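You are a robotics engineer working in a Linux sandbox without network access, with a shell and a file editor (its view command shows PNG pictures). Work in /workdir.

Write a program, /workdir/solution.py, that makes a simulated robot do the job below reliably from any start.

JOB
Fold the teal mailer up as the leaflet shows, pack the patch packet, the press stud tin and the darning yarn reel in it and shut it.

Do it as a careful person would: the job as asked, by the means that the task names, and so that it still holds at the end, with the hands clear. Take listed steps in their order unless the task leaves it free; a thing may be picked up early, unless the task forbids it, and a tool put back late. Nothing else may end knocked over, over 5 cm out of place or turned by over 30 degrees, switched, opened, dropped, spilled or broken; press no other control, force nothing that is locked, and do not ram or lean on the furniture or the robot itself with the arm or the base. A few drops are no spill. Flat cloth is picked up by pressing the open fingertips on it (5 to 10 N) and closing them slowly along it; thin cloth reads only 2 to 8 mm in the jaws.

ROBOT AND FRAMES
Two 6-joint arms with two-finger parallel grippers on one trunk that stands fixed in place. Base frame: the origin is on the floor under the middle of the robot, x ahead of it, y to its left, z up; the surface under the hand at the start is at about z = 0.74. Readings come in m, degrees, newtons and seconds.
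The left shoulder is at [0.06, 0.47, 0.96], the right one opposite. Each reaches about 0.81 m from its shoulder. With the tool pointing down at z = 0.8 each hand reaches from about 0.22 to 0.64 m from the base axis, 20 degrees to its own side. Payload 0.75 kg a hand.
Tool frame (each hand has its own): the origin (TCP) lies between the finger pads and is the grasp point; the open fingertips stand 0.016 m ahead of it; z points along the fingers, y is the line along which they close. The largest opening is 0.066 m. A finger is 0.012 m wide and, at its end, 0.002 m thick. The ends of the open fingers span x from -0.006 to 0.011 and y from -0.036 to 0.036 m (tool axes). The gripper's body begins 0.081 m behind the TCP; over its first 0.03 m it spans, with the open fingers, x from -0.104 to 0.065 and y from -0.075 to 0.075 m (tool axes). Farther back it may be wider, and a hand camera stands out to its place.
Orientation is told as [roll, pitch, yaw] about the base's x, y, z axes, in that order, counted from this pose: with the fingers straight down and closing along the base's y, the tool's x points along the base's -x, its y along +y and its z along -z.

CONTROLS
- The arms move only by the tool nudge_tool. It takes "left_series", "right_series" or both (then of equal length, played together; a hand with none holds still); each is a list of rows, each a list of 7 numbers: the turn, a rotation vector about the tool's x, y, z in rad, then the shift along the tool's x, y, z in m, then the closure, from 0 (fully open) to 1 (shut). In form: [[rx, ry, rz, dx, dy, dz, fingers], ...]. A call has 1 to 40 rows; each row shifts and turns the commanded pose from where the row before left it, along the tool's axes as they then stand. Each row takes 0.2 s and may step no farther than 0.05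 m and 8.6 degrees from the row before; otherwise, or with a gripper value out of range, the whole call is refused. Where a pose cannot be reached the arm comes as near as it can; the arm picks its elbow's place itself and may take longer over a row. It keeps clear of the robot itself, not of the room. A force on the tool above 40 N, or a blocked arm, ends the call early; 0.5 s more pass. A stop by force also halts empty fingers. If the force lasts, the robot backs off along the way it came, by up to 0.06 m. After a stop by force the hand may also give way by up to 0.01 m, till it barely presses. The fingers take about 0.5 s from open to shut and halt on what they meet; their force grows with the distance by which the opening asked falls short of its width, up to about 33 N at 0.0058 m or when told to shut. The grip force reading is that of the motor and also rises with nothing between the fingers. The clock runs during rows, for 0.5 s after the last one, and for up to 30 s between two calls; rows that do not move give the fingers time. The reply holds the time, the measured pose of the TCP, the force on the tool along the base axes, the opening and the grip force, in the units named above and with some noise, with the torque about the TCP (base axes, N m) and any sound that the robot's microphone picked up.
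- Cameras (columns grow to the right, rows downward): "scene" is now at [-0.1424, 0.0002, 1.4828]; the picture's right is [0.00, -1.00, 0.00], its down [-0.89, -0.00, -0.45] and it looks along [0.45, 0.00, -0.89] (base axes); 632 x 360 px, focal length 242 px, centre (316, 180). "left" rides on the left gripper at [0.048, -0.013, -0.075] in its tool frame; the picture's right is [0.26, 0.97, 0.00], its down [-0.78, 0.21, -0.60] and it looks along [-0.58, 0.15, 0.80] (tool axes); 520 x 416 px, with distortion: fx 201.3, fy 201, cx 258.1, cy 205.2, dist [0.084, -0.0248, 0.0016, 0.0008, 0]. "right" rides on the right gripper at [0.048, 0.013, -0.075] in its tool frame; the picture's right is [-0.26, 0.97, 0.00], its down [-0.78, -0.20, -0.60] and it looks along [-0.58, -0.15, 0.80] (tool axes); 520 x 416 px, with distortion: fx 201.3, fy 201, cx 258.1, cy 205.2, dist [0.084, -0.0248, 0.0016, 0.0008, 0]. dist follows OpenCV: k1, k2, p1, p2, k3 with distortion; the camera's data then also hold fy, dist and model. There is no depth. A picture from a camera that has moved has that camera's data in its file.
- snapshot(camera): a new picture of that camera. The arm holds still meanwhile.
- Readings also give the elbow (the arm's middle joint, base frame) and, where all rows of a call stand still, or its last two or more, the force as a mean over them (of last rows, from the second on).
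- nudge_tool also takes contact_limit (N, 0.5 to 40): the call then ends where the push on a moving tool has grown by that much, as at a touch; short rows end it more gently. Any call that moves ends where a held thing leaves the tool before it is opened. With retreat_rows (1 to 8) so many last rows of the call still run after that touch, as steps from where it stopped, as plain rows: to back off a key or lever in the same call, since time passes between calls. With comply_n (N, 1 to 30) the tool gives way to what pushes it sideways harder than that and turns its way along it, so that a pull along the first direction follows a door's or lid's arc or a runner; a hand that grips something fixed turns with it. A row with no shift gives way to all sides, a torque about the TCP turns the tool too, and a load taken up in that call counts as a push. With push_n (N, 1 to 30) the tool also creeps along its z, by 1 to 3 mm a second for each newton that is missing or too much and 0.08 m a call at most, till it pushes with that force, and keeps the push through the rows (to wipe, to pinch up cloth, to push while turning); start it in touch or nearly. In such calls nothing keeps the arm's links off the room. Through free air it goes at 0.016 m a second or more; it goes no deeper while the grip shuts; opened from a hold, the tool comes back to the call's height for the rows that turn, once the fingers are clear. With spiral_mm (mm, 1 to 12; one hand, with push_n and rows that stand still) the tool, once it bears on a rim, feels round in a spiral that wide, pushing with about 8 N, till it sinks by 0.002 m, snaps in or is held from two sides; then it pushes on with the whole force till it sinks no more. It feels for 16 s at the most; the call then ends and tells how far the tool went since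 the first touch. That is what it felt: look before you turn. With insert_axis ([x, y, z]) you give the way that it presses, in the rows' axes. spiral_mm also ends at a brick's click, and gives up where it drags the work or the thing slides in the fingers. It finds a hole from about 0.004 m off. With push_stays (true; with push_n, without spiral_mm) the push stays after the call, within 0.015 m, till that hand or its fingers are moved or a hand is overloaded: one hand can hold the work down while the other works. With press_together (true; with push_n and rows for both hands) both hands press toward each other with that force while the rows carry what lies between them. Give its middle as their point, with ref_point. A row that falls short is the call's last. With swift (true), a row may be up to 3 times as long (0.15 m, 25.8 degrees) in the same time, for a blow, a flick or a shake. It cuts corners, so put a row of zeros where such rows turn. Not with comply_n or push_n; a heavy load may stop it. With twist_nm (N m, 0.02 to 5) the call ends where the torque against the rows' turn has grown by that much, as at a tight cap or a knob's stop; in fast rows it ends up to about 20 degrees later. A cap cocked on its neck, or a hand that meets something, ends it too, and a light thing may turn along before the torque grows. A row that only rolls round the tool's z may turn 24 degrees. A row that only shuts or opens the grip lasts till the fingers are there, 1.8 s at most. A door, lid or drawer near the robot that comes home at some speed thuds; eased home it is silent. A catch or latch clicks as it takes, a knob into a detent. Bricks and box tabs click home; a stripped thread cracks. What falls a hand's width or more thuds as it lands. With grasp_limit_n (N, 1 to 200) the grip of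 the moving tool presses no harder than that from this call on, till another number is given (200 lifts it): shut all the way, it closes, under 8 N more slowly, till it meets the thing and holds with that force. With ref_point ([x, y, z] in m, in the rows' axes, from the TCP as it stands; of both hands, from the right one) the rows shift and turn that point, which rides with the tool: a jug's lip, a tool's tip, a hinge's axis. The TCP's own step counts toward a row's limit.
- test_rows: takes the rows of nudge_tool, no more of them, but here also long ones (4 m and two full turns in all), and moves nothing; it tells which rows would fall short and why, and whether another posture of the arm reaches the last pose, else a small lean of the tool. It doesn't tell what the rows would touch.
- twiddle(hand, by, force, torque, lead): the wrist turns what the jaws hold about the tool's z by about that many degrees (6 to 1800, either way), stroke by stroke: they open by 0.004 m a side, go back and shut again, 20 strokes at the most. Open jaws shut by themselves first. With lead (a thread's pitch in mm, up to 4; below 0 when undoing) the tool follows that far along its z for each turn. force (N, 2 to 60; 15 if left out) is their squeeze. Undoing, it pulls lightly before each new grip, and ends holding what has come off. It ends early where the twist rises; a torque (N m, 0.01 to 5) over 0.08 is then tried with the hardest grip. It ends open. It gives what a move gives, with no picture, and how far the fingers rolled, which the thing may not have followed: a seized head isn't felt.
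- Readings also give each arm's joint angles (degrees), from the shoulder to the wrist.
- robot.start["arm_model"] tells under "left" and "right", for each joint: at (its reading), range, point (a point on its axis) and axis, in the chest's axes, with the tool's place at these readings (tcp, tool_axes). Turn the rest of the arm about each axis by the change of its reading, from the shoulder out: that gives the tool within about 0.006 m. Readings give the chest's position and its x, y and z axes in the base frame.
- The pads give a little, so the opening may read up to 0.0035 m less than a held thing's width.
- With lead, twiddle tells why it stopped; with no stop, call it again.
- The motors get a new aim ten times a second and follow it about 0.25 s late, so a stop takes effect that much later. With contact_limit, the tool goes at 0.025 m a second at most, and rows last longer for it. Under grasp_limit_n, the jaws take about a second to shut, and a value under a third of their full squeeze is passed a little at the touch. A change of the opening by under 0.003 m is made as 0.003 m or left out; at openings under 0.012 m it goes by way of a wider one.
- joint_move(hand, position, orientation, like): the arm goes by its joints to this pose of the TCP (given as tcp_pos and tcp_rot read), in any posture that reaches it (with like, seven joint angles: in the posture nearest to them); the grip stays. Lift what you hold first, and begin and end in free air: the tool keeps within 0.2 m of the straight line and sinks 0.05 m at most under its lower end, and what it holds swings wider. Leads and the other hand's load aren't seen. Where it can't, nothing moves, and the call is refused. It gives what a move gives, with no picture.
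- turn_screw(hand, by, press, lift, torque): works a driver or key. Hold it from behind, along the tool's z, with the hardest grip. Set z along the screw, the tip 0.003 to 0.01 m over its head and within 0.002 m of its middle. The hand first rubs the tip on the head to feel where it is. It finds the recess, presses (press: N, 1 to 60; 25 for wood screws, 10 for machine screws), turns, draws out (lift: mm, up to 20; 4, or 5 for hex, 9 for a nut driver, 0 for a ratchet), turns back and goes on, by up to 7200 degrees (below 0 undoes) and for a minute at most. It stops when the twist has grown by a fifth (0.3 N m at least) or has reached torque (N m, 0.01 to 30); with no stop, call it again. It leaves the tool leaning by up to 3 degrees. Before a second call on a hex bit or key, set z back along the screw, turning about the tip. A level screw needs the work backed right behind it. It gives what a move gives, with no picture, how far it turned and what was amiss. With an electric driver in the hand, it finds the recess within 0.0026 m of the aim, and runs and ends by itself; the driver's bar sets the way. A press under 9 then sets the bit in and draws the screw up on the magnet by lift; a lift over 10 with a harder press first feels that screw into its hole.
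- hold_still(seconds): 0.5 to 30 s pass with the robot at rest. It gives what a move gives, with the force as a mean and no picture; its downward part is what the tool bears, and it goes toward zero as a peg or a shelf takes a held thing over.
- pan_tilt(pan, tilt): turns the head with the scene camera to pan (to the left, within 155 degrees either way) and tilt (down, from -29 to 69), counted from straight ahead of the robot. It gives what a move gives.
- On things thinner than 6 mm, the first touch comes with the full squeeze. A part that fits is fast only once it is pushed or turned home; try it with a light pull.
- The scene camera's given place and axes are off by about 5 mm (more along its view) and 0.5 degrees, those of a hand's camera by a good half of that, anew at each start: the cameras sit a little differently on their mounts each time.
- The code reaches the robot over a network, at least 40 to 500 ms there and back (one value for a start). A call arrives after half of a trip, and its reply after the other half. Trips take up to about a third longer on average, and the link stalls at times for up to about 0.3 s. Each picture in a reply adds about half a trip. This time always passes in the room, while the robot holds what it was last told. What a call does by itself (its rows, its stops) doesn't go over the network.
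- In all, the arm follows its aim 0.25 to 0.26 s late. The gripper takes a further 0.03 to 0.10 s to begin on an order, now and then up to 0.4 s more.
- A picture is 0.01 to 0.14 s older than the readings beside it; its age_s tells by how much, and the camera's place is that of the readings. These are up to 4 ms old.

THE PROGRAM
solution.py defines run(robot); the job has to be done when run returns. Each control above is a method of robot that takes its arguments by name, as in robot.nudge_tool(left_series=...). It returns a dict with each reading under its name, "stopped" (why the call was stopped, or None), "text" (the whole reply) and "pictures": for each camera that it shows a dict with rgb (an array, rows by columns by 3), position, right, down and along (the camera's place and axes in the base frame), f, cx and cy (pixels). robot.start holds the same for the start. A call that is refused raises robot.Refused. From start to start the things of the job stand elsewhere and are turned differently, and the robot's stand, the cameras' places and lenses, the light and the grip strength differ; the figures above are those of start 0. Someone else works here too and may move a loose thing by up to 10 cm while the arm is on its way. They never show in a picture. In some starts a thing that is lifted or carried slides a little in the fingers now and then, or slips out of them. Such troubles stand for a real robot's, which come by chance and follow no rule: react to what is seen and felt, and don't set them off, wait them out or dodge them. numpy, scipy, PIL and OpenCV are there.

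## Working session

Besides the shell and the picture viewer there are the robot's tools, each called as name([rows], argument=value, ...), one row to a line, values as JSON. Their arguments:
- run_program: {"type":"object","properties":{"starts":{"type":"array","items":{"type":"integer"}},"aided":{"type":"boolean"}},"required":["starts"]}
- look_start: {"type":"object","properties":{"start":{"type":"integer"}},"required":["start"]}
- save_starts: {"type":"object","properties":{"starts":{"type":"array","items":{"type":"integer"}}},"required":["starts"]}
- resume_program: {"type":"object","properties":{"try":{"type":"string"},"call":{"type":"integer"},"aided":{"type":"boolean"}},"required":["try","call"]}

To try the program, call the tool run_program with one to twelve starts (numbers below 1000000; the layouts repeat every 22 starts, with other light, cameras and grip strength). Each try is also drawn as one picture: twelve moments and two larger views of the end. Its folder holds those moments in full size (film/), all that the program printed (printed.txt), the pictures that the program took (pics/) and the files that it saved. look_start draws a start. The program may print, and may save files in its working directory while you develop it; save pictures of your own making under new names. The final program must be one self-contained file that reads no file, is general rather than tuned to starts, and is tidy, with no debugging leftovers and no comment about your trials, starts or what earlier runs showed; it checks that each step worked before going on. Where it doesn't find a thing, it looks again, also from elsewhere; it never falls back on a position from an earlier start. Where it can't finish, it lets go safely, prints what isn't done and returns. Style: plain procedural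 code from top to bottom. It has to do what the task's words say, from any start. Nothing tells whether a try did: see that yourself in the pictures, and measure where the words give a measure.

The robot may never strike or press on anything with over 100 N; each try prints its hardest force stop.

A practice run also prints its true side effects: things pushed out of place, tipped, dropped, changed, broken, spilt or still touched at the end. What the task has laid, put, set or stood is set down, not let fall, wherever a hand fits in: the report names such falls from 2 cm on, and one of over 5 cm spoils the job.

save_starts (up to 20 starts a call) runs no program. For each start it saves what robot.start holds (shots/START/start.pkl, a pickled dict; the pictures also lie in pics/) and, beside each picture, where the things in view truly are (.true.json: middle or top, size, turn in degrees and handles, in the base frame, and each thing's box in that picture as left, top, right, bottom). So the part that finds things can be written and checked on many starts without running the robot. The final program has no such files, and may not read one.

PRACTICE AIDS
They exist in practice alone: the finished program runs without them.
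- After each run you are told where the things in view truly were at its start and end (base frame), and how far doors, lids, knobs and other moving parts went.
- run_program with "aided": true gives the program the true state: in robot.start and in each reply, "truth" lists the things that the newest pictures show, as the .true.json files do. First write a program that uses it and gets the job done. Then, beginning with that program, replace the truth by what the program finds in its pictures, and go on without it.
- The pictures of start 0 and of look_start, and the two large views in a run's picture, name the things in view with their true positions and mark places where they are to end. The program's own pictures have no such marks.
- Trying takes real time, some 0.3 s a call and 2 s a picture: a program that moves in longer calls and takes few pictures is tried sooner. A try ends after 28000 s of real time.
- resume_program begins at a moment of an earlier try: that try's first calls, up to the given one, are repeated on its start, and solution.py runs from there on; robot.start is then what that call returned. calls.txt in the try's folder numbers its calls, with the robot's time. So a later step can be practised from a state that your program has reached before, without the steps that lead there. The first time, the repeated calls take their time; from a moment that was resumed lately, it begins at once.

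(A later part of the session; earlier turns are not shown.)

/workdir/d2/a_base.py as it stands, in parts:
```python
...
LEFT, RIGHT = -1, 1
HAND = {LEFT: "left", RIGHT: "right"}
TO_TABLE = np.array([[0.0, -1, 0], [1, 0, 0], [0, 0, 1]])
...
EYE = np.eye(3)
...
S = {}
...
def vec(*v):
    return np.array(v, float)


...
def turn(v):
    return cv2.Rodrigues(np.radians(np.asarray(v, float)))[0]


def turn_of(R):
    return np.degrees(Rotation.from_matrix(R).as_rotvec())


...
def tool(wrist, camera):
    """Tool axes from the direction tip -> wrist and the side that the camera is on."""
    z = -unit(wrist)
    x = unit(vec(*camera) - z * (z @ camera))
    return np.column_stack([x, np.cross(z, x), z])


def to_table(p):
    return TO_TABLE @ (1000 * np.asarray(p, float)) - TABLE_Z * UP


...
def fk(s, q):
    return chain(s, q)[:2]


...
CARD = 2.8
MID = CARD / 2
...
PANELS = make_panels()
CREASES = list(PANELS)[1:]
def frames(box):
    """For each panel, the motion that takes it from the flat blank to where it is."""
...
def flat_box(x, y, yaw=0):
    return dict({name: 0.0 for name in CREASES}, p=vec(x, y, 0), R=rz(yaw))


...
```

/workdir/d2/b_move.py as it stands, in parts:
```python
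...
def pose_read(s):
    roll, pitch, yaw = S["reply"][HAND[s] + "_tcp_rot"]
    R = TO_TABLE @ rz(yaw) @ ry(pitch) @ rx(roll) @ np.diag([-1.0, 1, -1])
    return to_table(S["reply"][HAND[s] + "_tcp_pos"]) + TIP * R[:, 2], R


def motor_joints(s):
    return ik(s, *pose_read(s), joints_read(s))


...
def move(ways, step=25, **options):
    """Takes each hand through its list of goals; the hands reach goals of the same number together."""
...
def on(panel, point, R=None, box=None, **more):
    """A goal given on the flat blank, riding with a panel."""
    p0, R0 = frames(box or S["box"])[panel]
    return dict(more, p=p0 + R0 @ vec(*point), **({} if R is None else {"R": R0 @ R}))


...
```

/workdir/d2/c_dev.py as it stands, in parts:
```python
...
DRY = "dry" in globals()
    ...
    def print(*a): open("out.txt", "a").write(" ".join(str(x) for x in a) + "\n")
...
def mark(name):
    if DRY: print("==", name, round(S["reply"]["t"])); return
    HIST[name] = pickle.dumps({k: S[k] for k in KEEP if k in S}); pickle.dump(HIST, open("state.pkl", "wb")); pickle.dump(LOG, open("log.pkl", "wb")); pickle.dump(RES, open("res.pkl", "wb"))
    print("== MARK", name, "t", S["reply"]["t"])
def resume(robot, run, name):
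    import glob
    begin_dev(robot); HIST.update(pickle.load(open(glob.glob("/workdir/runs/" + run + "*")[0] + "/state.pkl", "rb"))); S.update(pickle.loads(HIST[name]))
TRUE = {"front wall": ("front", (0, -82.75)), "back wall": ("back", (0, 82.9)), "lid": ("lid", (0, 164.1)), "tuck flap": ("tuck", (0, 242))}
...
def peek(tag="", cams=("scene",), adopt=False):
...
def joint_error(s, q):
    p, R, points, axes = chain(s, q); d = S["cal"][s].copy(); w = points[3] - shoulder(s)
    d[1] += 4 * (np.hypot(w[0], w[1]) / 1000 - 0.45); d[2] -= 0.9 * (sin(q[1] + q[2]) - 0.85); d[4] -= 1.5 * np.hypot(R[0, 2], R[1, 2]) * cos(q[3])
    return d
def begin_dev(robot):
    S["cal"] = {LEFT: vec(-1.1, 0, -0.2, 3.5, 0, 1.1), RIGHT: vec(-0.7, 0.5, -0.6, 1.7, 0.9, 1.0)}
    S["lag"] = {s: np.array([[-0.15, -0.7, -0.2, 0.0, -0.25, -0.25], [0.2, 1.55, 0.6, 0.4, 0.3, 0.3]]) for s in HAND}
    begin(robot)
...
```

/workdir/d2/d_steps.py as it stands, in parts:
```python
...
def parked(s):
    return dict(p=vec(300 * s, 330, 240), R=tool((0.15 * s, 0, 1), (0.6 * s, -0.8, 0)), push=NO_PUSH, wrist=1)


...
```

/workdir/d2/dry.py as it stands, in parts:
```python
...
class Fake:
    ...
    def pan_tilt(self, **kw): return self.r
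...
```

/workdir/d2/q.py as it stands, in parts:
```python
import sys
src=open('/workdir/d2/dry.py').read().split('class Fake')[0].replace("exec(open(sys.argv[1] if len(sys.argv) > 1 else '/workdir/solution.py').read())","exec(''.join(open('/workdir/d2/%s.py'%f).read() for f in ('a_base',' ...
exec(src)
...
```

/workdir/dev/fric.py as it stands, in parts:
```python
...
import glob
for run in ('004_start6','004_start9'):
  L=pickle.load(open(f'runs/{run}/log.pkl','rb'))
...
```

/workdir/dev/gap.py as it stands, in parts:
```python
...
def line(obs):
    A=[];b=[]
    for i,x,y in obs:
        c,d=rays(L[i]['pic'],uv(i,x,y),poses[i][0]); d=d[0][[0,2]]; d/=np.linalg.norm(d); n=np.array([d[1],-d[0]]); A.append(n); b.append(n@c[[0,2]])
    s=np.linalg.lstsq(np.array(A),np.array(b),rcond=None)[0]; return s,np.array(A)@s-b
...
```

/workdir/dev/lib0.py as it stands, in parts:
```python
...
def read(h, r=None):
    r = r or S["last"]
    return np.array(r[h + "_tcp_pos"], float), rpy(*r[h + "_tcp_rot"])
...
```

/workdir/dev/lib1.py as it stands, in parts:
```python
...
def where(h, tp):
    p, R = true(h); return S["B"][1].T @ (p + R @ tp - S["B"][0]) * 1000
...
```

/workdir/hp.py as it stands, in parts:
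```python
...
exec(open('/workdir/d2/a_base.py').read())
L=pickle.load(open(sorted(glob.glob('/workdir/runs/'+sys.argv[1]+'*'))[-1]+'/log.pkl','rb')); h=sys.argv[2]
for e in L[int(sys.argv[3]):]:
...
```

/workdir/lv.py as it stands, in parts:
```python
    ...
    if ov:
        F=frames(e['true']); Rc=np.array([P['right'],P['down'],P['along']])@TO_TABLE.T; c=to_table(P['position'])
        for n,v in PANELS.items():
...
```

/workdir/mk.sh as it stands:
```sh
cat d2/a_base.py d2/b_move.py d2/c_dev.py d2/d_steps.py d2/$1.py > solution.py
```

View /workdir/v/a.png

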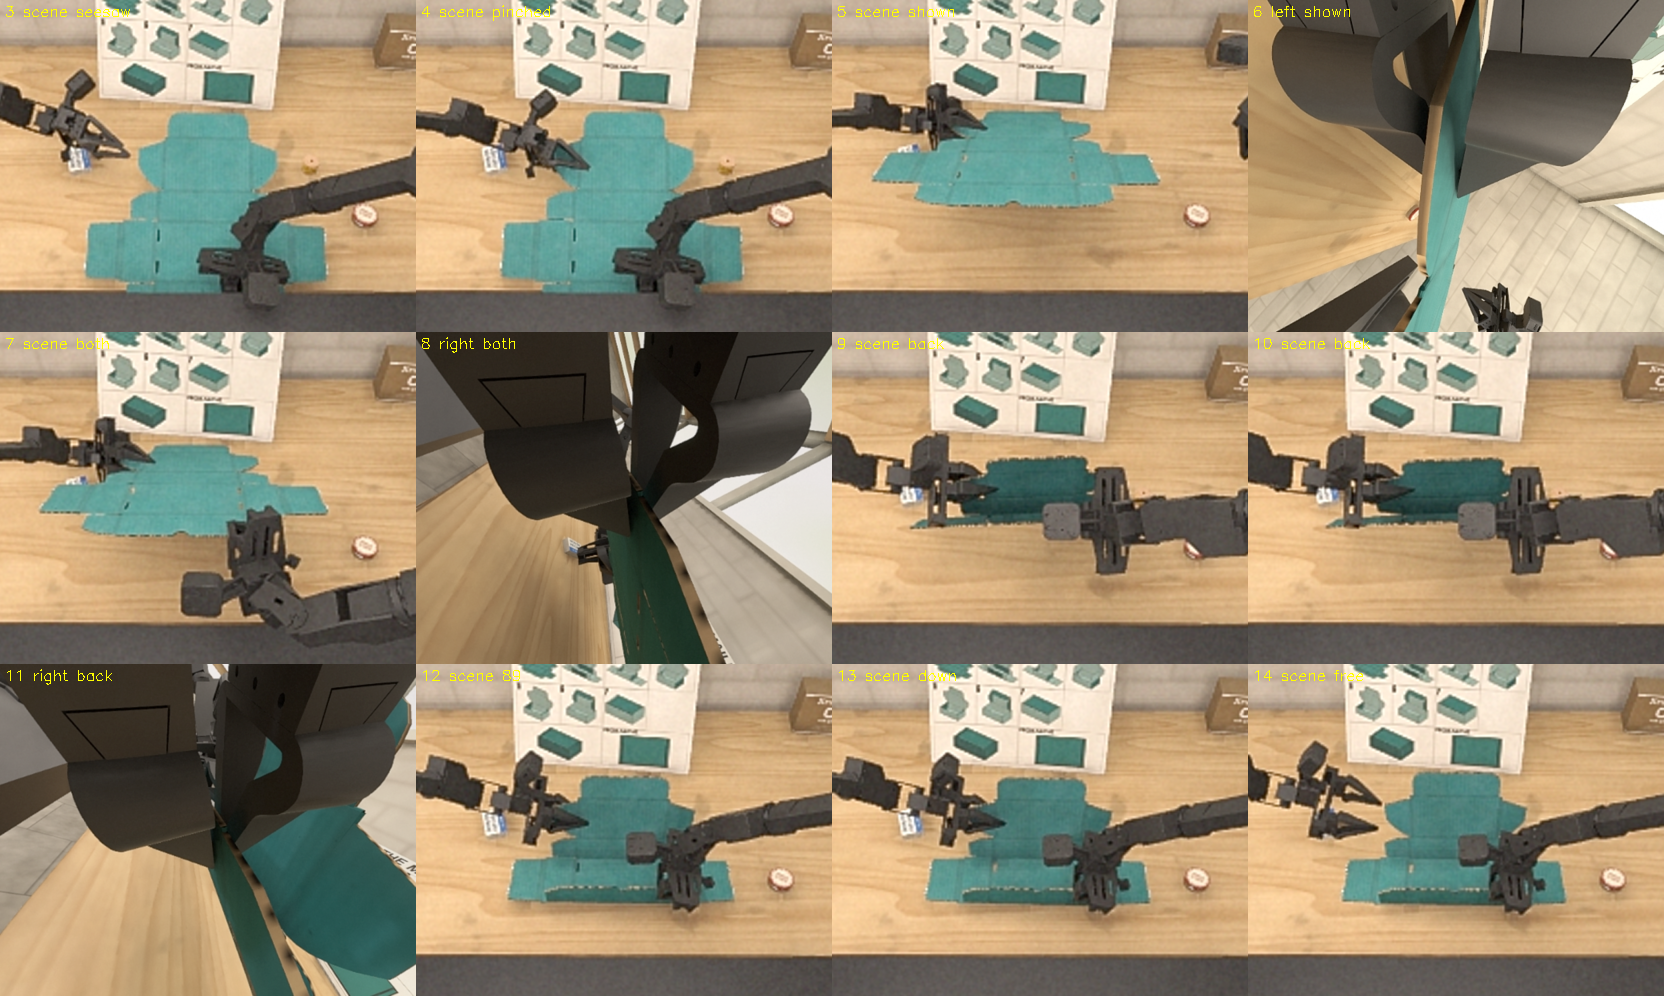

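```bash
cd /workdir
cat > d2/e_see.py <<'E'


# ---------------------------------------------------------------- seeing

SCENE = 0


def make_rim():
    """Points along the panels' outlines with their panel, outward direction and kind, and a map of the panels."""
    names = list(PANELS)
    labels = np.full((600, 600), -1, np.int32)
    points, outward, owner = [], [], []
    for k, name in enumerate(names):
        outline = np.array(PANELS[name][3], float)
        cv2.fillPoly(labels, [np.round(outline + 300).astype(np.int32)], k)
        for a, b in zip(outline, np.roll(outline, -1, 0)):
            length = np.linalg.norm(b - a)
            count = int(length / 5)
            for u in (np.arange(count) + 1) / (count + 1):
                points.append([*(a + (b - a) * u), MID])
                outward.append([(b - a)[1] / length, (a - b)[0] / length, 0])
                owner.append(k)
    points, outward = np.array(points), np.array(outward)
    beyond = np.round(points + 1.2 * outward + 300).astype(int)
    neighbour = labels[beyond[:, 1], beyond[:, 0]]
    joined = lambda a, b: b >= 0 and (PANELS[names[a]][0] == names[b] or PANELS[names[b]][0] == names[a])
    return points, outward, np.array(owner), np.array([not joined(a, b) for a, b in zip(owner, neighbour)]), labels


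def carried_by(name):
    return [name] + carried_by(PANELS[name][0]) if name != "base" else []


RIM, RIM_OUT, RIM_PANEL, RIM_CUT, PANEL_MAP = make_rim()
MOVED_BY = np.array([[crease in carried_by(name) for crease in CREASES] for name in PANELS])


def make_view(s, picture):
    """A picture with what is needed to place it; s is a hand or the scene camera."""
    rgb = cv2.GaussianBlur(picture["rgb"].astype(np.float32), (0, 0), 0.6)
    axes = Rotation.from_matrix(TO_TABLE @ np.column_stack([picture[k] for k in ("right", "down", "along")])).as_matrix()
    view = dict(s=s, rgb=rgb, bright=np.percentile(rgb.max(2), 90), place=to_table(picture["position"]), axes=axes,
                f=vec(picture["f"], picture.get("fy", picture["f"])), centre=vec(picture["cx"], picture["cy"]),
                dist=vec(*picture.get("dist", (0, 0, 0, 0, 0))))
    if s != SCENE:
        p, R = pose_read(s)
        view.update(q=motor_joints(s), place=R.T @ (view["place"] - p), axes=R.T @ axes)
    return placed(view)


def placed(view):
    """The view with the camera's true place c and axes R, by the calibration."""
    s, error = view["s"], S["mount"][view["s"]]
    p, R = (np.zeros(3), EYE) if s == SCENE else fk(s, view["q"] + joint_error(s, view["q"]))
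    return dict(view, tip=p, tool=R, c=p + R @ (view["place"] + error[:3]), R=R @ turn(error[3:]) @ view["axes"])


def project(view, points):
    local = (points - view["c"]) @ view["R"]
    x, y = (local[..., i] / np.maximum(local[..., 2], 1) for i in (0, 1))
    k1, k2, p1, p2, k3 = view["dist"]
    r = np.minimum(x * x + y * y, 3)
    gain = 1 + r * (k1 + r * (k2 + r * k3))
    return np.stack([x * gain + 2 * p1 * x * y + p2 * (r + 2 * x * x), y * gain + p1 * (r + 2 * y * y) + 2 * p2 * x * y], -1) * view["f"] + view["centre"]


def colours(view, pixels):
    """The colours at a two-dimensional array of places; black outside the picture."""
    return cv2.remap(view["rgb"], pixels.astype(np.float32), None, cv2.INTER_LINEAR)


def tealness(rgb):
    return (rgb[..., 1] - rgb[..., 0]) / (rgb[..., 1] + rgb[..., 0] + 30)


def background(view, rgb):
    """Where a colour is neither the mailer's face nor the dark robot."""
    level = rgb.max(-1) / view["bright"]
    return (tealness(rgb) < 0.1) & ((level > 0.7) | ((level > 0.35) & (rgb[..., 0] > 1.3 * rgb[..., 2])))


def first_hit(c, points, placed_panels, skip):
    """How far beyond each point (below 0: before it) the ray from c first meets a panel other than its own."""
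    nearest = np.full(len(points), np.inf)
    length = np.linalg.norm(points - c, axis=1)
    for k, (p0, R0) in enumerate(placed_panels):
        start, way = (c - p0) @ R0, (points - c) @ R0
        t = (MID - start[2]) / (way[:, 2] + 1e-9)
        x, y = np.clip(start[:2] + t[:, None] * way[:, :2] + 300.5, 0, 599).astype(int).T
        nearest = np.where((PANEL_MAP[y, x] == k) & (t > 0) & (skip != k), np.minimum(nearest, (t - 1) * length), nearest)
    return nearest


def outline_in(view, box):
    """The rim points where teal should end in a view: panel, place, pixel, normal and pixels per mm of motion."""
    panels = list(frames(box).values())
    p0, R0 = (np.array([panel[i] for panel in panels])[RIM_PANEL] for i in (0, 1))
    points, out = p0 + np.einsum("nij,nj->ni", R0, RIM), np.einsum("nij,nj->ni", R0, RIM_OUT)
    ray = points - view["c"]
    distance = np.linalg.norm(ray, axis=1)
    ray /= distance[:, None]
    facing = -(ray * R0[:, :, 2]).sum(1)
    across = np.cross(np.cross(R0[:, :, 2], out), ray) * -np.sign(facing)[:, None]
    slant = np.linalg.norm(across, axis=1)
    across /= slant[:, None] + 1e-9
    points = points + MID * np.where(RIM_CUT[:, None], R0[:, :, 2] * np.sign(facing)[:, None], across)
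    pixels = project(view, points)
    scale = view["f"][0] / distance
    keep = ((ray @ view["R"][:, 2] > 0.5) & (slant > 0.3) & (abs(facing) * scale > 0.06)
            & ((pixels > 4) & (pixels < vec(*view["rgb"].shape[1::-1]) - 5)).all(1))
    points, pixels, across, panel, scale = points[keep], pixels[keep], across[keep], RIM_PANEL[keep], scale[keep]
    cut_face = (RIM_CUT * -CARD * (ray * out).sum(1))[keep] * scale
    free = np.isinf(first_hit(view["c"], points + across * (1 + 2 / scale)[:, None], panels, panel))
    keep = (first_hit(view["c"], points, panels, panel) > -4) & (free | (cut_face > 1.5))
    points, pixels, across = points[keep], pixels[keep], across[keep]
    slopes = np.stack([project(view, points + 0.1 * axis) - pixels for axis in EYE], -1) / 0.1
    along = np.einsum("nij,nj->ni", slopes, np.cross(across, points - view["c"]))
    normal = along[:, ::-1] * (-1, 1) / np.linalg.norm(along, axis=1)[:, None]
    gain = np.einsum("ni,nij->nj", normal, slopes)
    sign = np.sign((gain * across).sum(1))[:, None]
    return panel[keep], points, pixels, normal * sign, gain * sign


def teal_ends(view, pixels, normals, reach):
    """How many pixels along its normal from each pixel the nearest end of the teal is; nan where there is none."""
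    if not len(pixels):
        return np.zeros(0)
    count = int(2 * reach.max()) + 5
    steps = np.arange(-count, count + 1) / 2
    rgb = colours(view, pixels[:, None] + normals[:, None] * steps[:, None])
    green = rgb[..., 1] - rgb[..., 0]
    fall = green[:, :-2] - green[:, 2:]
    before, peak, after = fall[:, 2:-4], fall[:, 3:-3], fall[:, 4:-2]
    found = (peak > 4) & (peak >= before) & (peak > after) & (tealness(rgb[:, :-8]) > 0.14) & background(view, rgb[:, 8:])
    offsets = steps[4:-4] + 0.25 * (after - before) / np.maximum(2 * peak - before - after, 1e-3)
    offsets = np.where(found & (abs(offsets) < reach[:, None]), offsets, np.inf)
    best = offsets[np.arange(len(pixels)), abs(offsets).argmin(1)]
    return np.where(np.isinf(best), np.nan, best)


def twists(points, axes):
    """The motions, as columns of turn and shift, that one degree about each axis makes."""
    return np.radians(np.hstack([axes, np.cross(points, axes)])).T


def free_motions(point, axes=EYE):
    return np.hstack([np.vstack([0 * EYE, axes]), twists(point, axes.T)])


def box_motions(box):
    """The motions of each panel for a change of the box's place, turn and creases."""
    panels = frames(box)
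    hinges = [(panels[name][0] + panels[name][1] @ vec(*PANELS[name][1], MID), panels[name][1] @ vec(*PANELS[name][2], 0)) for name in CREASES]
    motions = np.hstack([free_motions(box["p"]), twists(*map(np.array, zip(*hinges)))])
    return motions * np.hstack([np.ones((len(PANELS), 6)), MOVED_BY])[:, None]


def changed(box, x):
    return dict({name: box[name] + a for name, a in zip(CREASES, x[6:])}, p=box["p"] + x[:3], R=turn(x[3:6]) @ box["R"])


def shifted(view, x):
    """The view with its camera moved and turned about the fingertips."""
    pivot = view["c"] if view["s"] == SCENE else view["tip"]
    return dict(view, c=pivot + turn(x[3:]) @ (view["c"] - pivot) + x[:3], R=turn(x[3:]) @ view["R"])


def edge_rows(view, box, motions, cov):
    """Finds the outline in a view. motions tells how each unknown moves each panel against the camera."""
    panel, points, pixels, normals, gain = outline_in(view, box)
    J = np.einsum("ni,nik->nk", np.hstack([np.cross(points, gain), gain]), motions[panel])
    noise = np.hypot(0.25, 0.4 * np.linalg.norm(gain, axis=1))
    spread = np.sqrt(((J @ cov) * J).sum(1) + noise ** 2)
    offsets = teal_ends(view, pixels, normals, np.clip(2.5 * spread, 2, 50))
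    seen = np.isfinite(offsets)
    return J[seen] / noise[seen, None], offsets[seen] / noise[seen], (spread / noise)[seen]


def robust_step(rows, J0, r0):
    """The change that fits the edge rows best, given the plain rows J0 x = r0, and its covariance."""
    J, r, spread = (np.concatenate(part) for part in zip(*rows))
    x = np.zeros(J.shape[1])
    for narrow in (1, 0.8, 0.6, 0.5):
        weight = 0.15 / (1 + ((r - J @ x) / np.maximum(narrow * spread, 1.5)) ** 2) ** 2
        cov = np.linalg.inv((J.T * weight) @ J + J0.T @ J0)
        x = cov @ ((J.T * weight) @ r + J0.T @ r0)
    return x, cov, (abs(r - J @ x) < 2).sum()


def fit_box(views, guess, doubt, slack, holds):
    """Fits the mailer's place and creases to views. doubt: how far each may be from the guess; slack: each camera."""
    count = len(doubt)
    sigma = np.concatenate([doubt, *slack])
    x, cov = np.zeros(len(sigma)), np.diag(sigma ** 2)
    for _ in range(12):
        box = changed(guess, x[:count])
        motions = np.pad(box_motions(box), ((0, 0), (0, 0), (0, len(x) - count)))
        J0, r0, rows = [np.diag(1 / sigma)], [-x / sigma], []
        for i, view in enumerate(views):
            own, relative = slice(count + 6 * i, count + 6 * i + 6), motions.copy()
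            relative[:, :, own] = -free_motions(view["c"] if view["s"] == SCENE else view["tip"])
            rows.append(edge_rows(shifted(view, x[own]), box, relative, cov))
        for (panel, point, axes), (p, R), play_in_grip in holds:
            held = on(panel, point, axes, box=box)
            motion, local = motions[list(PANELS).index(panel)], frames(box)[panel][1].T
            J0.append(np.vstack([local @ (motion[3:] + np.cross(motion[:3].T, held["p"]).T), local @ np.degrees(motion[:3])]) / play_in_grip[:, None])
            r0.append(np.concatenate([local @ (p - held["p"]), local @ turn_of(R @ held["R"].T)]) / play_in_grip)
        step, sure, support = robust_step(rows, np.vstack(J0), np.concatenate(r0))
        x, cov = x + step, 0.5 * cov + 0.5 * sure
    return changed(guess, x[:count]), np.sqrt(np.diag(sure))[:count], support
E
cat > d2/vt.py <<'E'
import pickle,glob,sys,time
dry=True
for f in ('a_base','b_move','c_dev','e_see'): exec(open('/workdir/d2/%s.py'%f).read())
S["cal"] = {LEFT: vec(-1.1, 0, -0.2, 3.5, 0, 1.1), RIGHT: vec(-0.7, 0.5, -0.6, 1.7, 0.9, 1.0)}
S["mount"]={s:np.zeros(6) for s in (-1,0,1)}
CAM={'scene':0,'left':-1,'right':1}
def load(run): return pickle.load(open(sorted(glob.glob('/workdir/runs/'+run+'*'))[-1]+'/log.pkl','rb'))
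def view_of(e):
    S["reply"]=e.get('reply',e); return make_view(CAM[e['cam']],e['pic'])
def overlay(view,box,reach=6,label='',k=None):
    im=np.ascontiguousarray(view['rgb'][:,:,::-1]); im=(255*(im/255.)**0.8).astype(np.uint8); k=k or (4 if view['s']==0 else 1)
    im=cv2.resize(im,None,fx=k,fy=k,interpolation=cv2.INTER_CUBIC)
    panel,points,pixels,normals,gain=outline_in(view,box); off=teal_ends(view,pixels,normals,np.clip(reach*np.linalg.norm(gain,axis=1),2,50))
    f=lambda p:tuple(int(round(a*16)) for a in (p+0.5)*k-0.5)
    for p,n,o in zip(pixels,normals,off):
        cv2.circle(im,f(p),20,(0,0,255) if np.isfinite(o) else (255,0,255),-1,shift=4)
        if np.isfinite(o): cv2.line(im,f(p),f(p+n*o),(0,255,255),1,shift=4)
    if view['s']==0:
        c=(project(view,box['p']+[0,40,30])*k).astype(int); im=cv2.getRectSubPix(im,(650,520),(float(c[0]),float(c[1])))
    else: im=im[::-1,::-1]
    im=cv2.resize(np.ascontiguousarray(im),(520,416),interpolation=cv2.INTER_AREA); cv2.putText(im,label,(4,16),0,0.5,(0,255,255),1); return im
def sheet(ims,cols=3,sc=1):
    cols=min(cols,len(ims)); ims=list(ims)
    while len(ims)%cols: ims.append(ims[0]*0)
    im=np.vstack([np.hstack(ims[i:i+cols]) for i in range(0,len(ims),cols)]); cv2.imwrite('/workdir/v/a.png',cv2.resize(im,None,fx=sc,fy=sc,interpolation=cv2.INTER_AREA))
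E
cat > /tmp/t.py <<'E'
exec(open('/workdir/d2/vt.py').read())
ims=[]
for run,i in (('020',0),('020',15),('024',21),('028',11),('028',12),('033',5)):
    e=load(run)[i]; t=time.time(); v=view_of(e); ims.append(overlay(v,e['true'],label=run+' %d'%i)); print(time.time()-t)
sheet(ims)
E
python3 /tmp/t.py
```

```text
0.055754899978637695
0.023932218551635742
0.02622675895690918
0.0370941162109375
0.027413368225097656
0.029244422912597656
```

View /workdir/v/a.png

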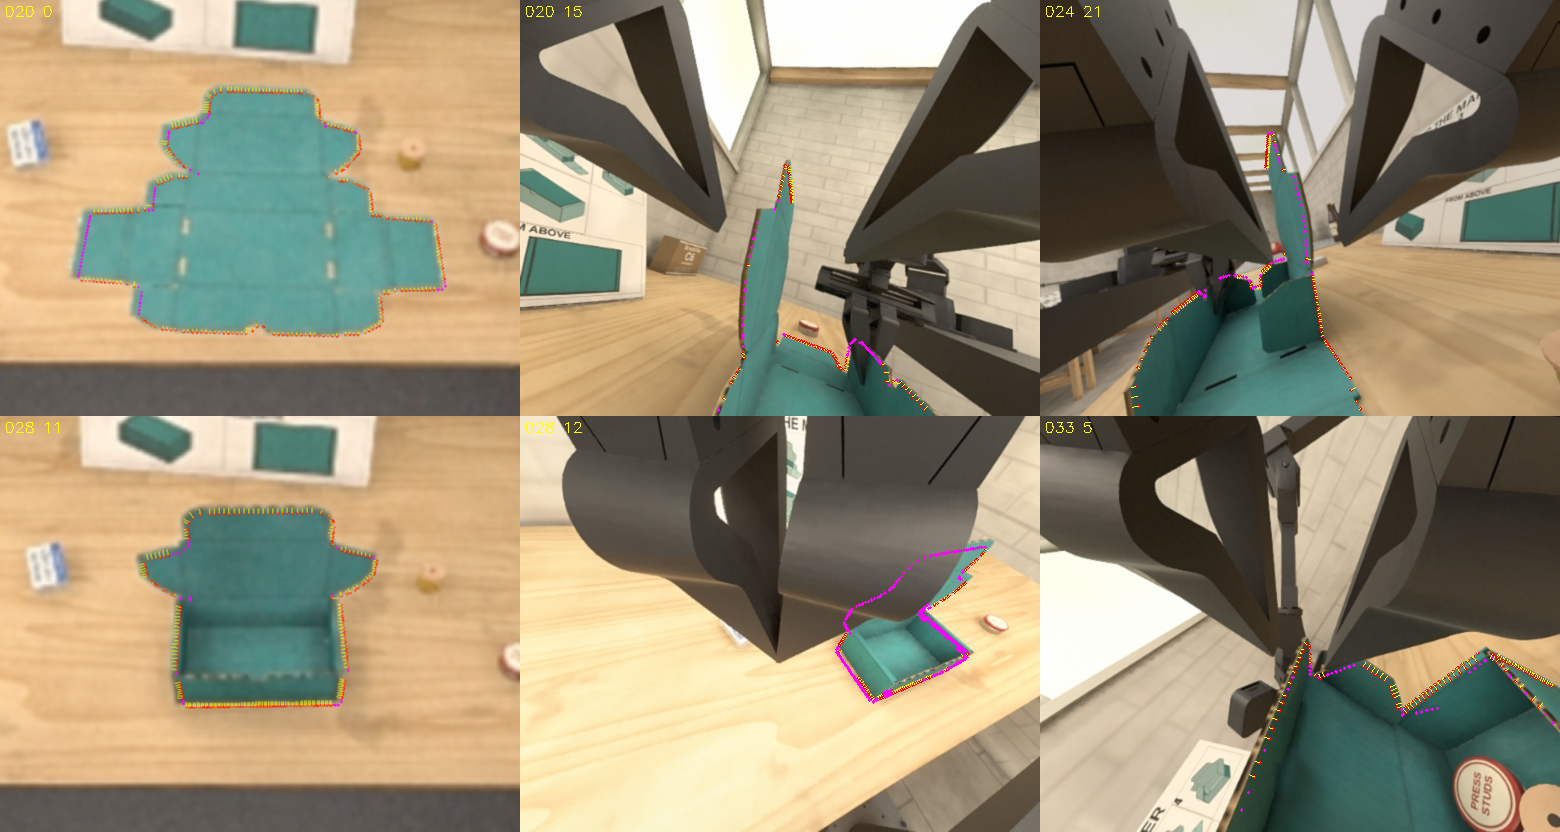

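```bash
cd /workdir && cat > /tmp/t.py <<'E'
exec(open('/workdir/d2/vt.py').read())
# stage 1: camera pose of every hand picture against the true box, in all logs of start 6 (+004 of start 9)
out=[]
def cam_fit(v,box,sig=(8,8,8,3,3,3)):
    sigma=vec(*sig); x=np.zeros(6); cov=np.diag(sigma**2)
    for it in range(16):
        M=np.tile(-free_motions(v['c'] if v['s']==0 else v['tip']),(len(PANELS),1,1))
        rows=[edge_rows(shifted(v,x),box,M,cov)]
        step,sure,n=robust_step(rows,np.diag(1/sigma),-x/sigma); x=x+step; cov=0.5*cov+0.5*sure
    return x,sure,n,len(rows[0][1])
for run,box in (('004_start6',flat_box(22,371,-2)),('004_start9',flat_box(13,392,2))):
    if run.endswith('9'): S['cal']={s:np.zeros(6) for s in HAND}
    for e in load(run):
        v=view_of(e); x,sure,n,m=cam_fit(v,box,(15,15,15,4,4,4) if v['s'] else (5,5,5,.5,.5,.5)); print(run[-1],e['cam'][0],x,np.sqrt(np.diag(sure)),n,m)
E
python3 /tmp/t.py
```

```text
6 s [ 1.2  3.4 -8.5 -0.1 -0.3 -0.2] [3.7 1.9 2.6 0.2 0.2 0.1] 275 284
6 l [ 0.9  0.5 -3.8  0.   0.   0.2] [0.5 0.5 0.6 0.1 0.1 0.1] 187 224
6 l [ 0.4  0.6 -3.3  0.1 -0.2  0.3] [0.5 0.3 0.4 0.1 0.1 0.1] 139 156
6 l [ 1.2  1.4 -3.2 -0.3 -0.4 -0.1] [0.3 0.4 0.4 0.1 0.1 0.1] 128 147
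6 l [ 0.7  0.5 -3.2  0.1 -0.2  0.2] [0.6 0.5 0.9 0.3 0.4 0.1] 92 110
6 l [ 0.8  1.4 -6.5  1.1 -0.7 -0.1] [0.7 0.7 2.4 0.6 0.4 0.2] 81 84
6 l [ 0.   2.3 -5.4  0.4 -0.4 -0.3] [1.  0.8 1.2 0.3 0.3 0.2] 92 99
6 l [-0.2  0.6 -2.9  0.7 -0.3 -0.2] [2.6 1.7 0.9 0.5 0.9 1. ] 66 67
6 l [-0.2  0.1 -4.8  0.  -0.6 -0.5] [1.5 1.  1.  0.1 0.3 0.3] 95 105
6 l [ 5.5  0.3 -3.3 -0.1  0.1  0.3] [0.5 0.5 0.7 0.1 0.1 0.1] 117 132
6 l [ 0.6  0.3 -3.6 -0.1 -0.2  0.1] [0.7 0.6 0.9 0.4 0.4 0.1] 87 111
6 l [ 0.5  0.6 -3.9 -0.1 -0.3  0.1] [0.4 0.3 0.5 0.1 0.1 0.1] 178 221
6 l [-0.5  0.5 -3.6 -0.2 -0.3 -0. ] [1.  0.5 0.5 0.2 0.2 0.2] 102 114
6 l [ 0.4  0.5 -3.5 -0.  -0.   0.2] [0.5 0.4 0.5 0.1 0.1 0.1] 186 221
6 r [-5.1 -0.7  0.4  0.1 -0.3 -0.1] [0.5 0.5 0.6 0.1 0.2 0.1] 177 217
6 r [-4.6 -0.3  1.   0.3 -0.1 -0.2] [0.5 0.3 0.4 0.1 0.1 0.1] 143 162
6 r [-3.4 -3.3  1.6  0.3  0.3  0.3] [0.4 0.6 0.5 0.3 0.1 0.1] 127 140
6 r [-3.3  2.8  1.5  0.1 -0.3 -0.1] [0.5 0.4 0.7 0.2 0.2 0.1] 102 115
6 r [-3.3  0.8 -2.1  1.2  0.4  0.2] [0.7 0.7 2.5 0.6 0.3 0.2] 77 82
6 r [-1.6  1.7 -1.4  0.7  0.1  0.3] [1.3 0.8 1.6 0.4 0.4 0.4] 73 77
6 r [ 0.7 -1.   1.6  1.1  0.4  0.6] [2.5 1.6 0.9 0.5 0.9 1. ] 68 69
6 r [-1.   1.9 -0.1  0.3  0.1  0.3] [1.2 0.6 0.9 0.2 0.3 0.2] 95 107
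6 r [-4.6  2.8  1.   0.3 -0.3 -0.4] [0.5 0.4 0.6 0.1 0.1 0.1] 121 130
6 r [-3.2  2.5  0.7  0.  -0.4 -0.1] [0.6 0.5 0.8 0.3 0.2 0.1] 96 118
6 r [-4.3 -1.9  0.6 -0.1  0.1 -0. ] [0.4 0.3 0.5 0.1 0.1 0.1] 170 223
6 r [-2.7 -0.7  1.7 -0.1  0.1  0. ] [1.  0.5 0.5 0.2 0.2 0.2] 100 116
6 r [-4.7 -1.   0.3  0.1 -0.3 -0.1] [0.5 0.4 0.6 0.1 0.1 0.1] 177 211
9 s [ 1.3  1.4 -3.3  0.2 -0.2  0.2] [3.5 1.6 2.3 0.1 0.2 0.1] 275 292
9 l [-1.   0.4  1.  -2.8 -0.2  0.5] [0.5 0.4 0.6 0.1 0.1 0.1] 175 212
9 l [-2.   1.6  1.7 -2.5 -0.2  0.9] [0.4 0.3 0.4 0.1 0.1 0.1] 150 168
9 l [-0.5  1.7  1.6 -1.8 -0.5  0.4] [0.3 0.5 0.4 0.2 0.1 0.1] 131 139
9 l [-2.   0.1  1.3 -2.8 -0.4  0.7] [0.5 0.4 0.7 0.2 0.2 0.2] 96 111
9 l [-3.6  2.  -4.1 -1.3 -0.9  0.1] [0.6 0.7 2.3 0.5 0.3 0.2] 81 85
9 l [-7.7  5.9 -5.7 -1.5 -0.1  0.4] [1.2 0.8 1.5 0.4 0.3 0.4] 75 77
9 l [-8.9  5.  -3.1 -1.3  0.2  0.7] [1.5 1.7 0.6 0.5 0.5 0.6] 75 76
9 l [-3.4  4.2 -0.2 -2.  -1.4 -0.2] [1.6 1.  1.  0.2 0.3 0.3] 93 108
9 l [ 3.3  9.4  4.6 -0.6 -2.   1.2] [0.5 0.3 0.6 0.1 0.1 0.1] 130 141
9 l [-1.6 -0.4  0.7 -2.9 -0.5  0.9] [0.5 0.5 0.8 0.3 0.3 0.1] 98 121
9 l [-1.4  1.9  0.8 -2.7 -0.1  0.8] [0.4 0.3 0.5 0.1 0.1 0.1] 170 232
9 l [-5.3  4.3 -0.5 -2.3  0.1  0.6] [0.8 0.4 0.5 0.1 0.1 0.1] 104 122
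9 l [-1.2  0.3  1.2 -2.8 -0.3  0.6] [0.5 0.4 0.6 0.1 0.1 0.1] 178 209
9 r [-4.3  4.5 -2.4 -0.1 -1.7 -0.9] [0.5 0.5 0.6 0.1 0.1 0.1] 178 227
9 r [-3.8  4.7 -2.6  0.2 -1.4 -0.9] [0.5 0.3 0.4 0.1 0.1 0.1] 137 155
9 r [-5.1 -0.1 -1.9  0.6 -0.9 -0.4] [0.4 0.5 0.4 0.2 0.1 0.1] 123 142
9 r [-0.2  5.  -1.6 -0.2 -1.6 -0.6] [0.6 0.4 0.7 0.2 0.3 0.2] 93 112
9 r [-2.8  5.  -6.1  0.8 -0.6 -0.6] [0.8 0.7 2.4 0.5 0.4 0.2] 83 86
9 r [-4.1  7.2 -6.6  0.  -0.8 -0.5] [1.1 0.8 1.5 0.4 0.3 0.4] 75 85
9 r [-1.3  2.2 -2.6  0.1 -0.   0.2] [2.6 1.6 0.7 0.5 0.9 1. ] 68 69
9 r [-0.6  2.9 -6.4 -1.1 -0.7  0.5] [1.5 1.1 0.9 0.1 0.3 0.3] 99 105
9 r [-8.   2.6 -2.7 -1.4 -0.4  0.3] [0.4 0.4 0.6 0.1 0.1 0.1] 126 131
9 r [ 0.1  5.6 -2.4 -0.4 -1.7 -0.8] [0.6 0.5 0.8 0.3 0.3 0.1] 99 113
9 r [-4.8  2.7 -2.9 -0.  -1.2 -0.8] [0.4 0.3 0.5 0.1 0.1 0.1] 173 222
9 r [ 3.4  3.6 -3.1 -0.6 -0.5 -0.1] [1.1 0.6 0.6 0.2 0.2 0.2] 114 117
9 r [-4.   4.3 -2.6 -0.1 -1.7 -0.9] [0.5 0.4 0.6 0.1 0.1 0.1] 179 220
```

```bash
cd /workdir && cat > d2/r11.py <<'E'
VIEWS = [((130, 370, 150), (0.15, 0, 1), (0.6, -0.8, 0)),
         ((70, 300, 80), (0.3, -0.05, 1), (0.6, -0.8, 0)),
         ((60, 290, 190), (0.35, -0.7, 0.6), (1, 0, 0)),
         ((40, 320, 70), (0.6, 0, 0.8), (1, 0, 0)),
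         ((150, 340, 70), (0.87, 0.06, 0.48), (0, 0, -1)),
         ((140, 450, 70), (0.87, -0.06, 0.48), (0, 0, -1)),
         ((150, 450, 130), (0.95, 0.1, 0.25), (0, 0, -1)),
         ((110, 450, 130), (0.42, 0, 0.9), (1, 0, 0)),
         ((40, 430, 190), (0.37, 0, 0.93), (1, 0, 0)),
         ((50, 440, 70), (0.72, 0.45, 0.53), (0.2, -0.3, -1)),
         ((180, 380, 70), (0.82, 0, 0.57), (0, -1, 0)),
         ((80, 370, 80), (0, -0.47, 0.88), (0, -1, 0)),
         ((130, 370, 80), (0.5, 0, 0.87), (0, -1, 0)),
         ((200, 330, 120), (0.1, -0.2, 1), (1, 0, 0)),
         ((230, 470, 110), (0, -0.33, 0.95), (0.8, 0.6, 0)),
         ((200, 400, 130), (0, -0.33, 0.95), (0, 1, 0)),
         ((40, 380, 70), (0, -0.33, 0.95), (0, 1, 0)),
         ((40, 270, 70), (0.3, 0.42, 1), (0, 1, 0)),
         ((120, 420, 230), (0.7, 0.2, 0.7), (0, 0, -1)),
         ((130, 370, 150), (0.15, 0, 1), (0.6, -0.8, 0))]
def run(robot):
    begin_dev(robot); S["cal"] = {s: np.zeros(6) for s in HAND}
    S["box"] = flat_box(22, 371, -2)
    move({s: [dict(parked(s), gap=66)] for s in HAND})
    S["reply"] = robot.pan_tilt(pan=0, tilt=52)
    peek("start")
    for s in HAND:
        m = vec(s, 1, 1)
        for p, w, c in VIEWS:
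            ok = move({s: [dict(p=m * p, R=tool(m * w, m * c), wrist=1), {}]})
            if DRY and s > 0: print(S["joints"][s])
            peek("cal", (HAND[s],))
        move({s: [parked(s)]})
    peek("end")
    mark("end")
E
sh mk.sh r11; python3 d2/dry.py
```

```text
[44.8 20.5 92.4  6.9 61.3  5.2]
[ 55.8  23.2 105.   11.7  36.9  11.8]
[ 77.    9.1 119.1 -74.8  39.4  34. ]
[ 49.1  27.2 109.1  60.2  26.9 -92. ]
[  24.1   30.1  126.5   96.    55.8 -153.2]
[  20.5   37.9  107.3   91.6   52.9 -139.3]
[  15.2   39.1  101.2   87.5   72.9 -138.7]
[ 34.6  29.8  84.8  25.7  53.5 -68.7]
[ 43.4  33.   66.3  17.   66.4 -51.5]
[ 29.   57.3  62.3  60.3  77.2 -94.1]
[ 19.4  28.3 122.9  87.3  50.8 -54.1]
[ 61.9  30.   96.7 -35.9  45.1  85.9]
[ 36.9  22.6 111.   43.4  35.5   3.3]
[ 47.5   7.3 119.4  -6.7  41.7 -38.4]
[ 35.3  21.3 101.9 -16.4  42.2 -79.3]
[  45.1   13.8  109.1  -19.2   44.9 -122.7]
[  59.9   38.6   80.   -20.7   53.4 -108.8]
[  52.    35.7   88.2   31.5   61.4 -147.9]
[ 26.4  21.7  87.2  49.1  69.6 -97. ]
[44.8 20.5 92.4  6.9 61.3  5.2]
== end 116
```

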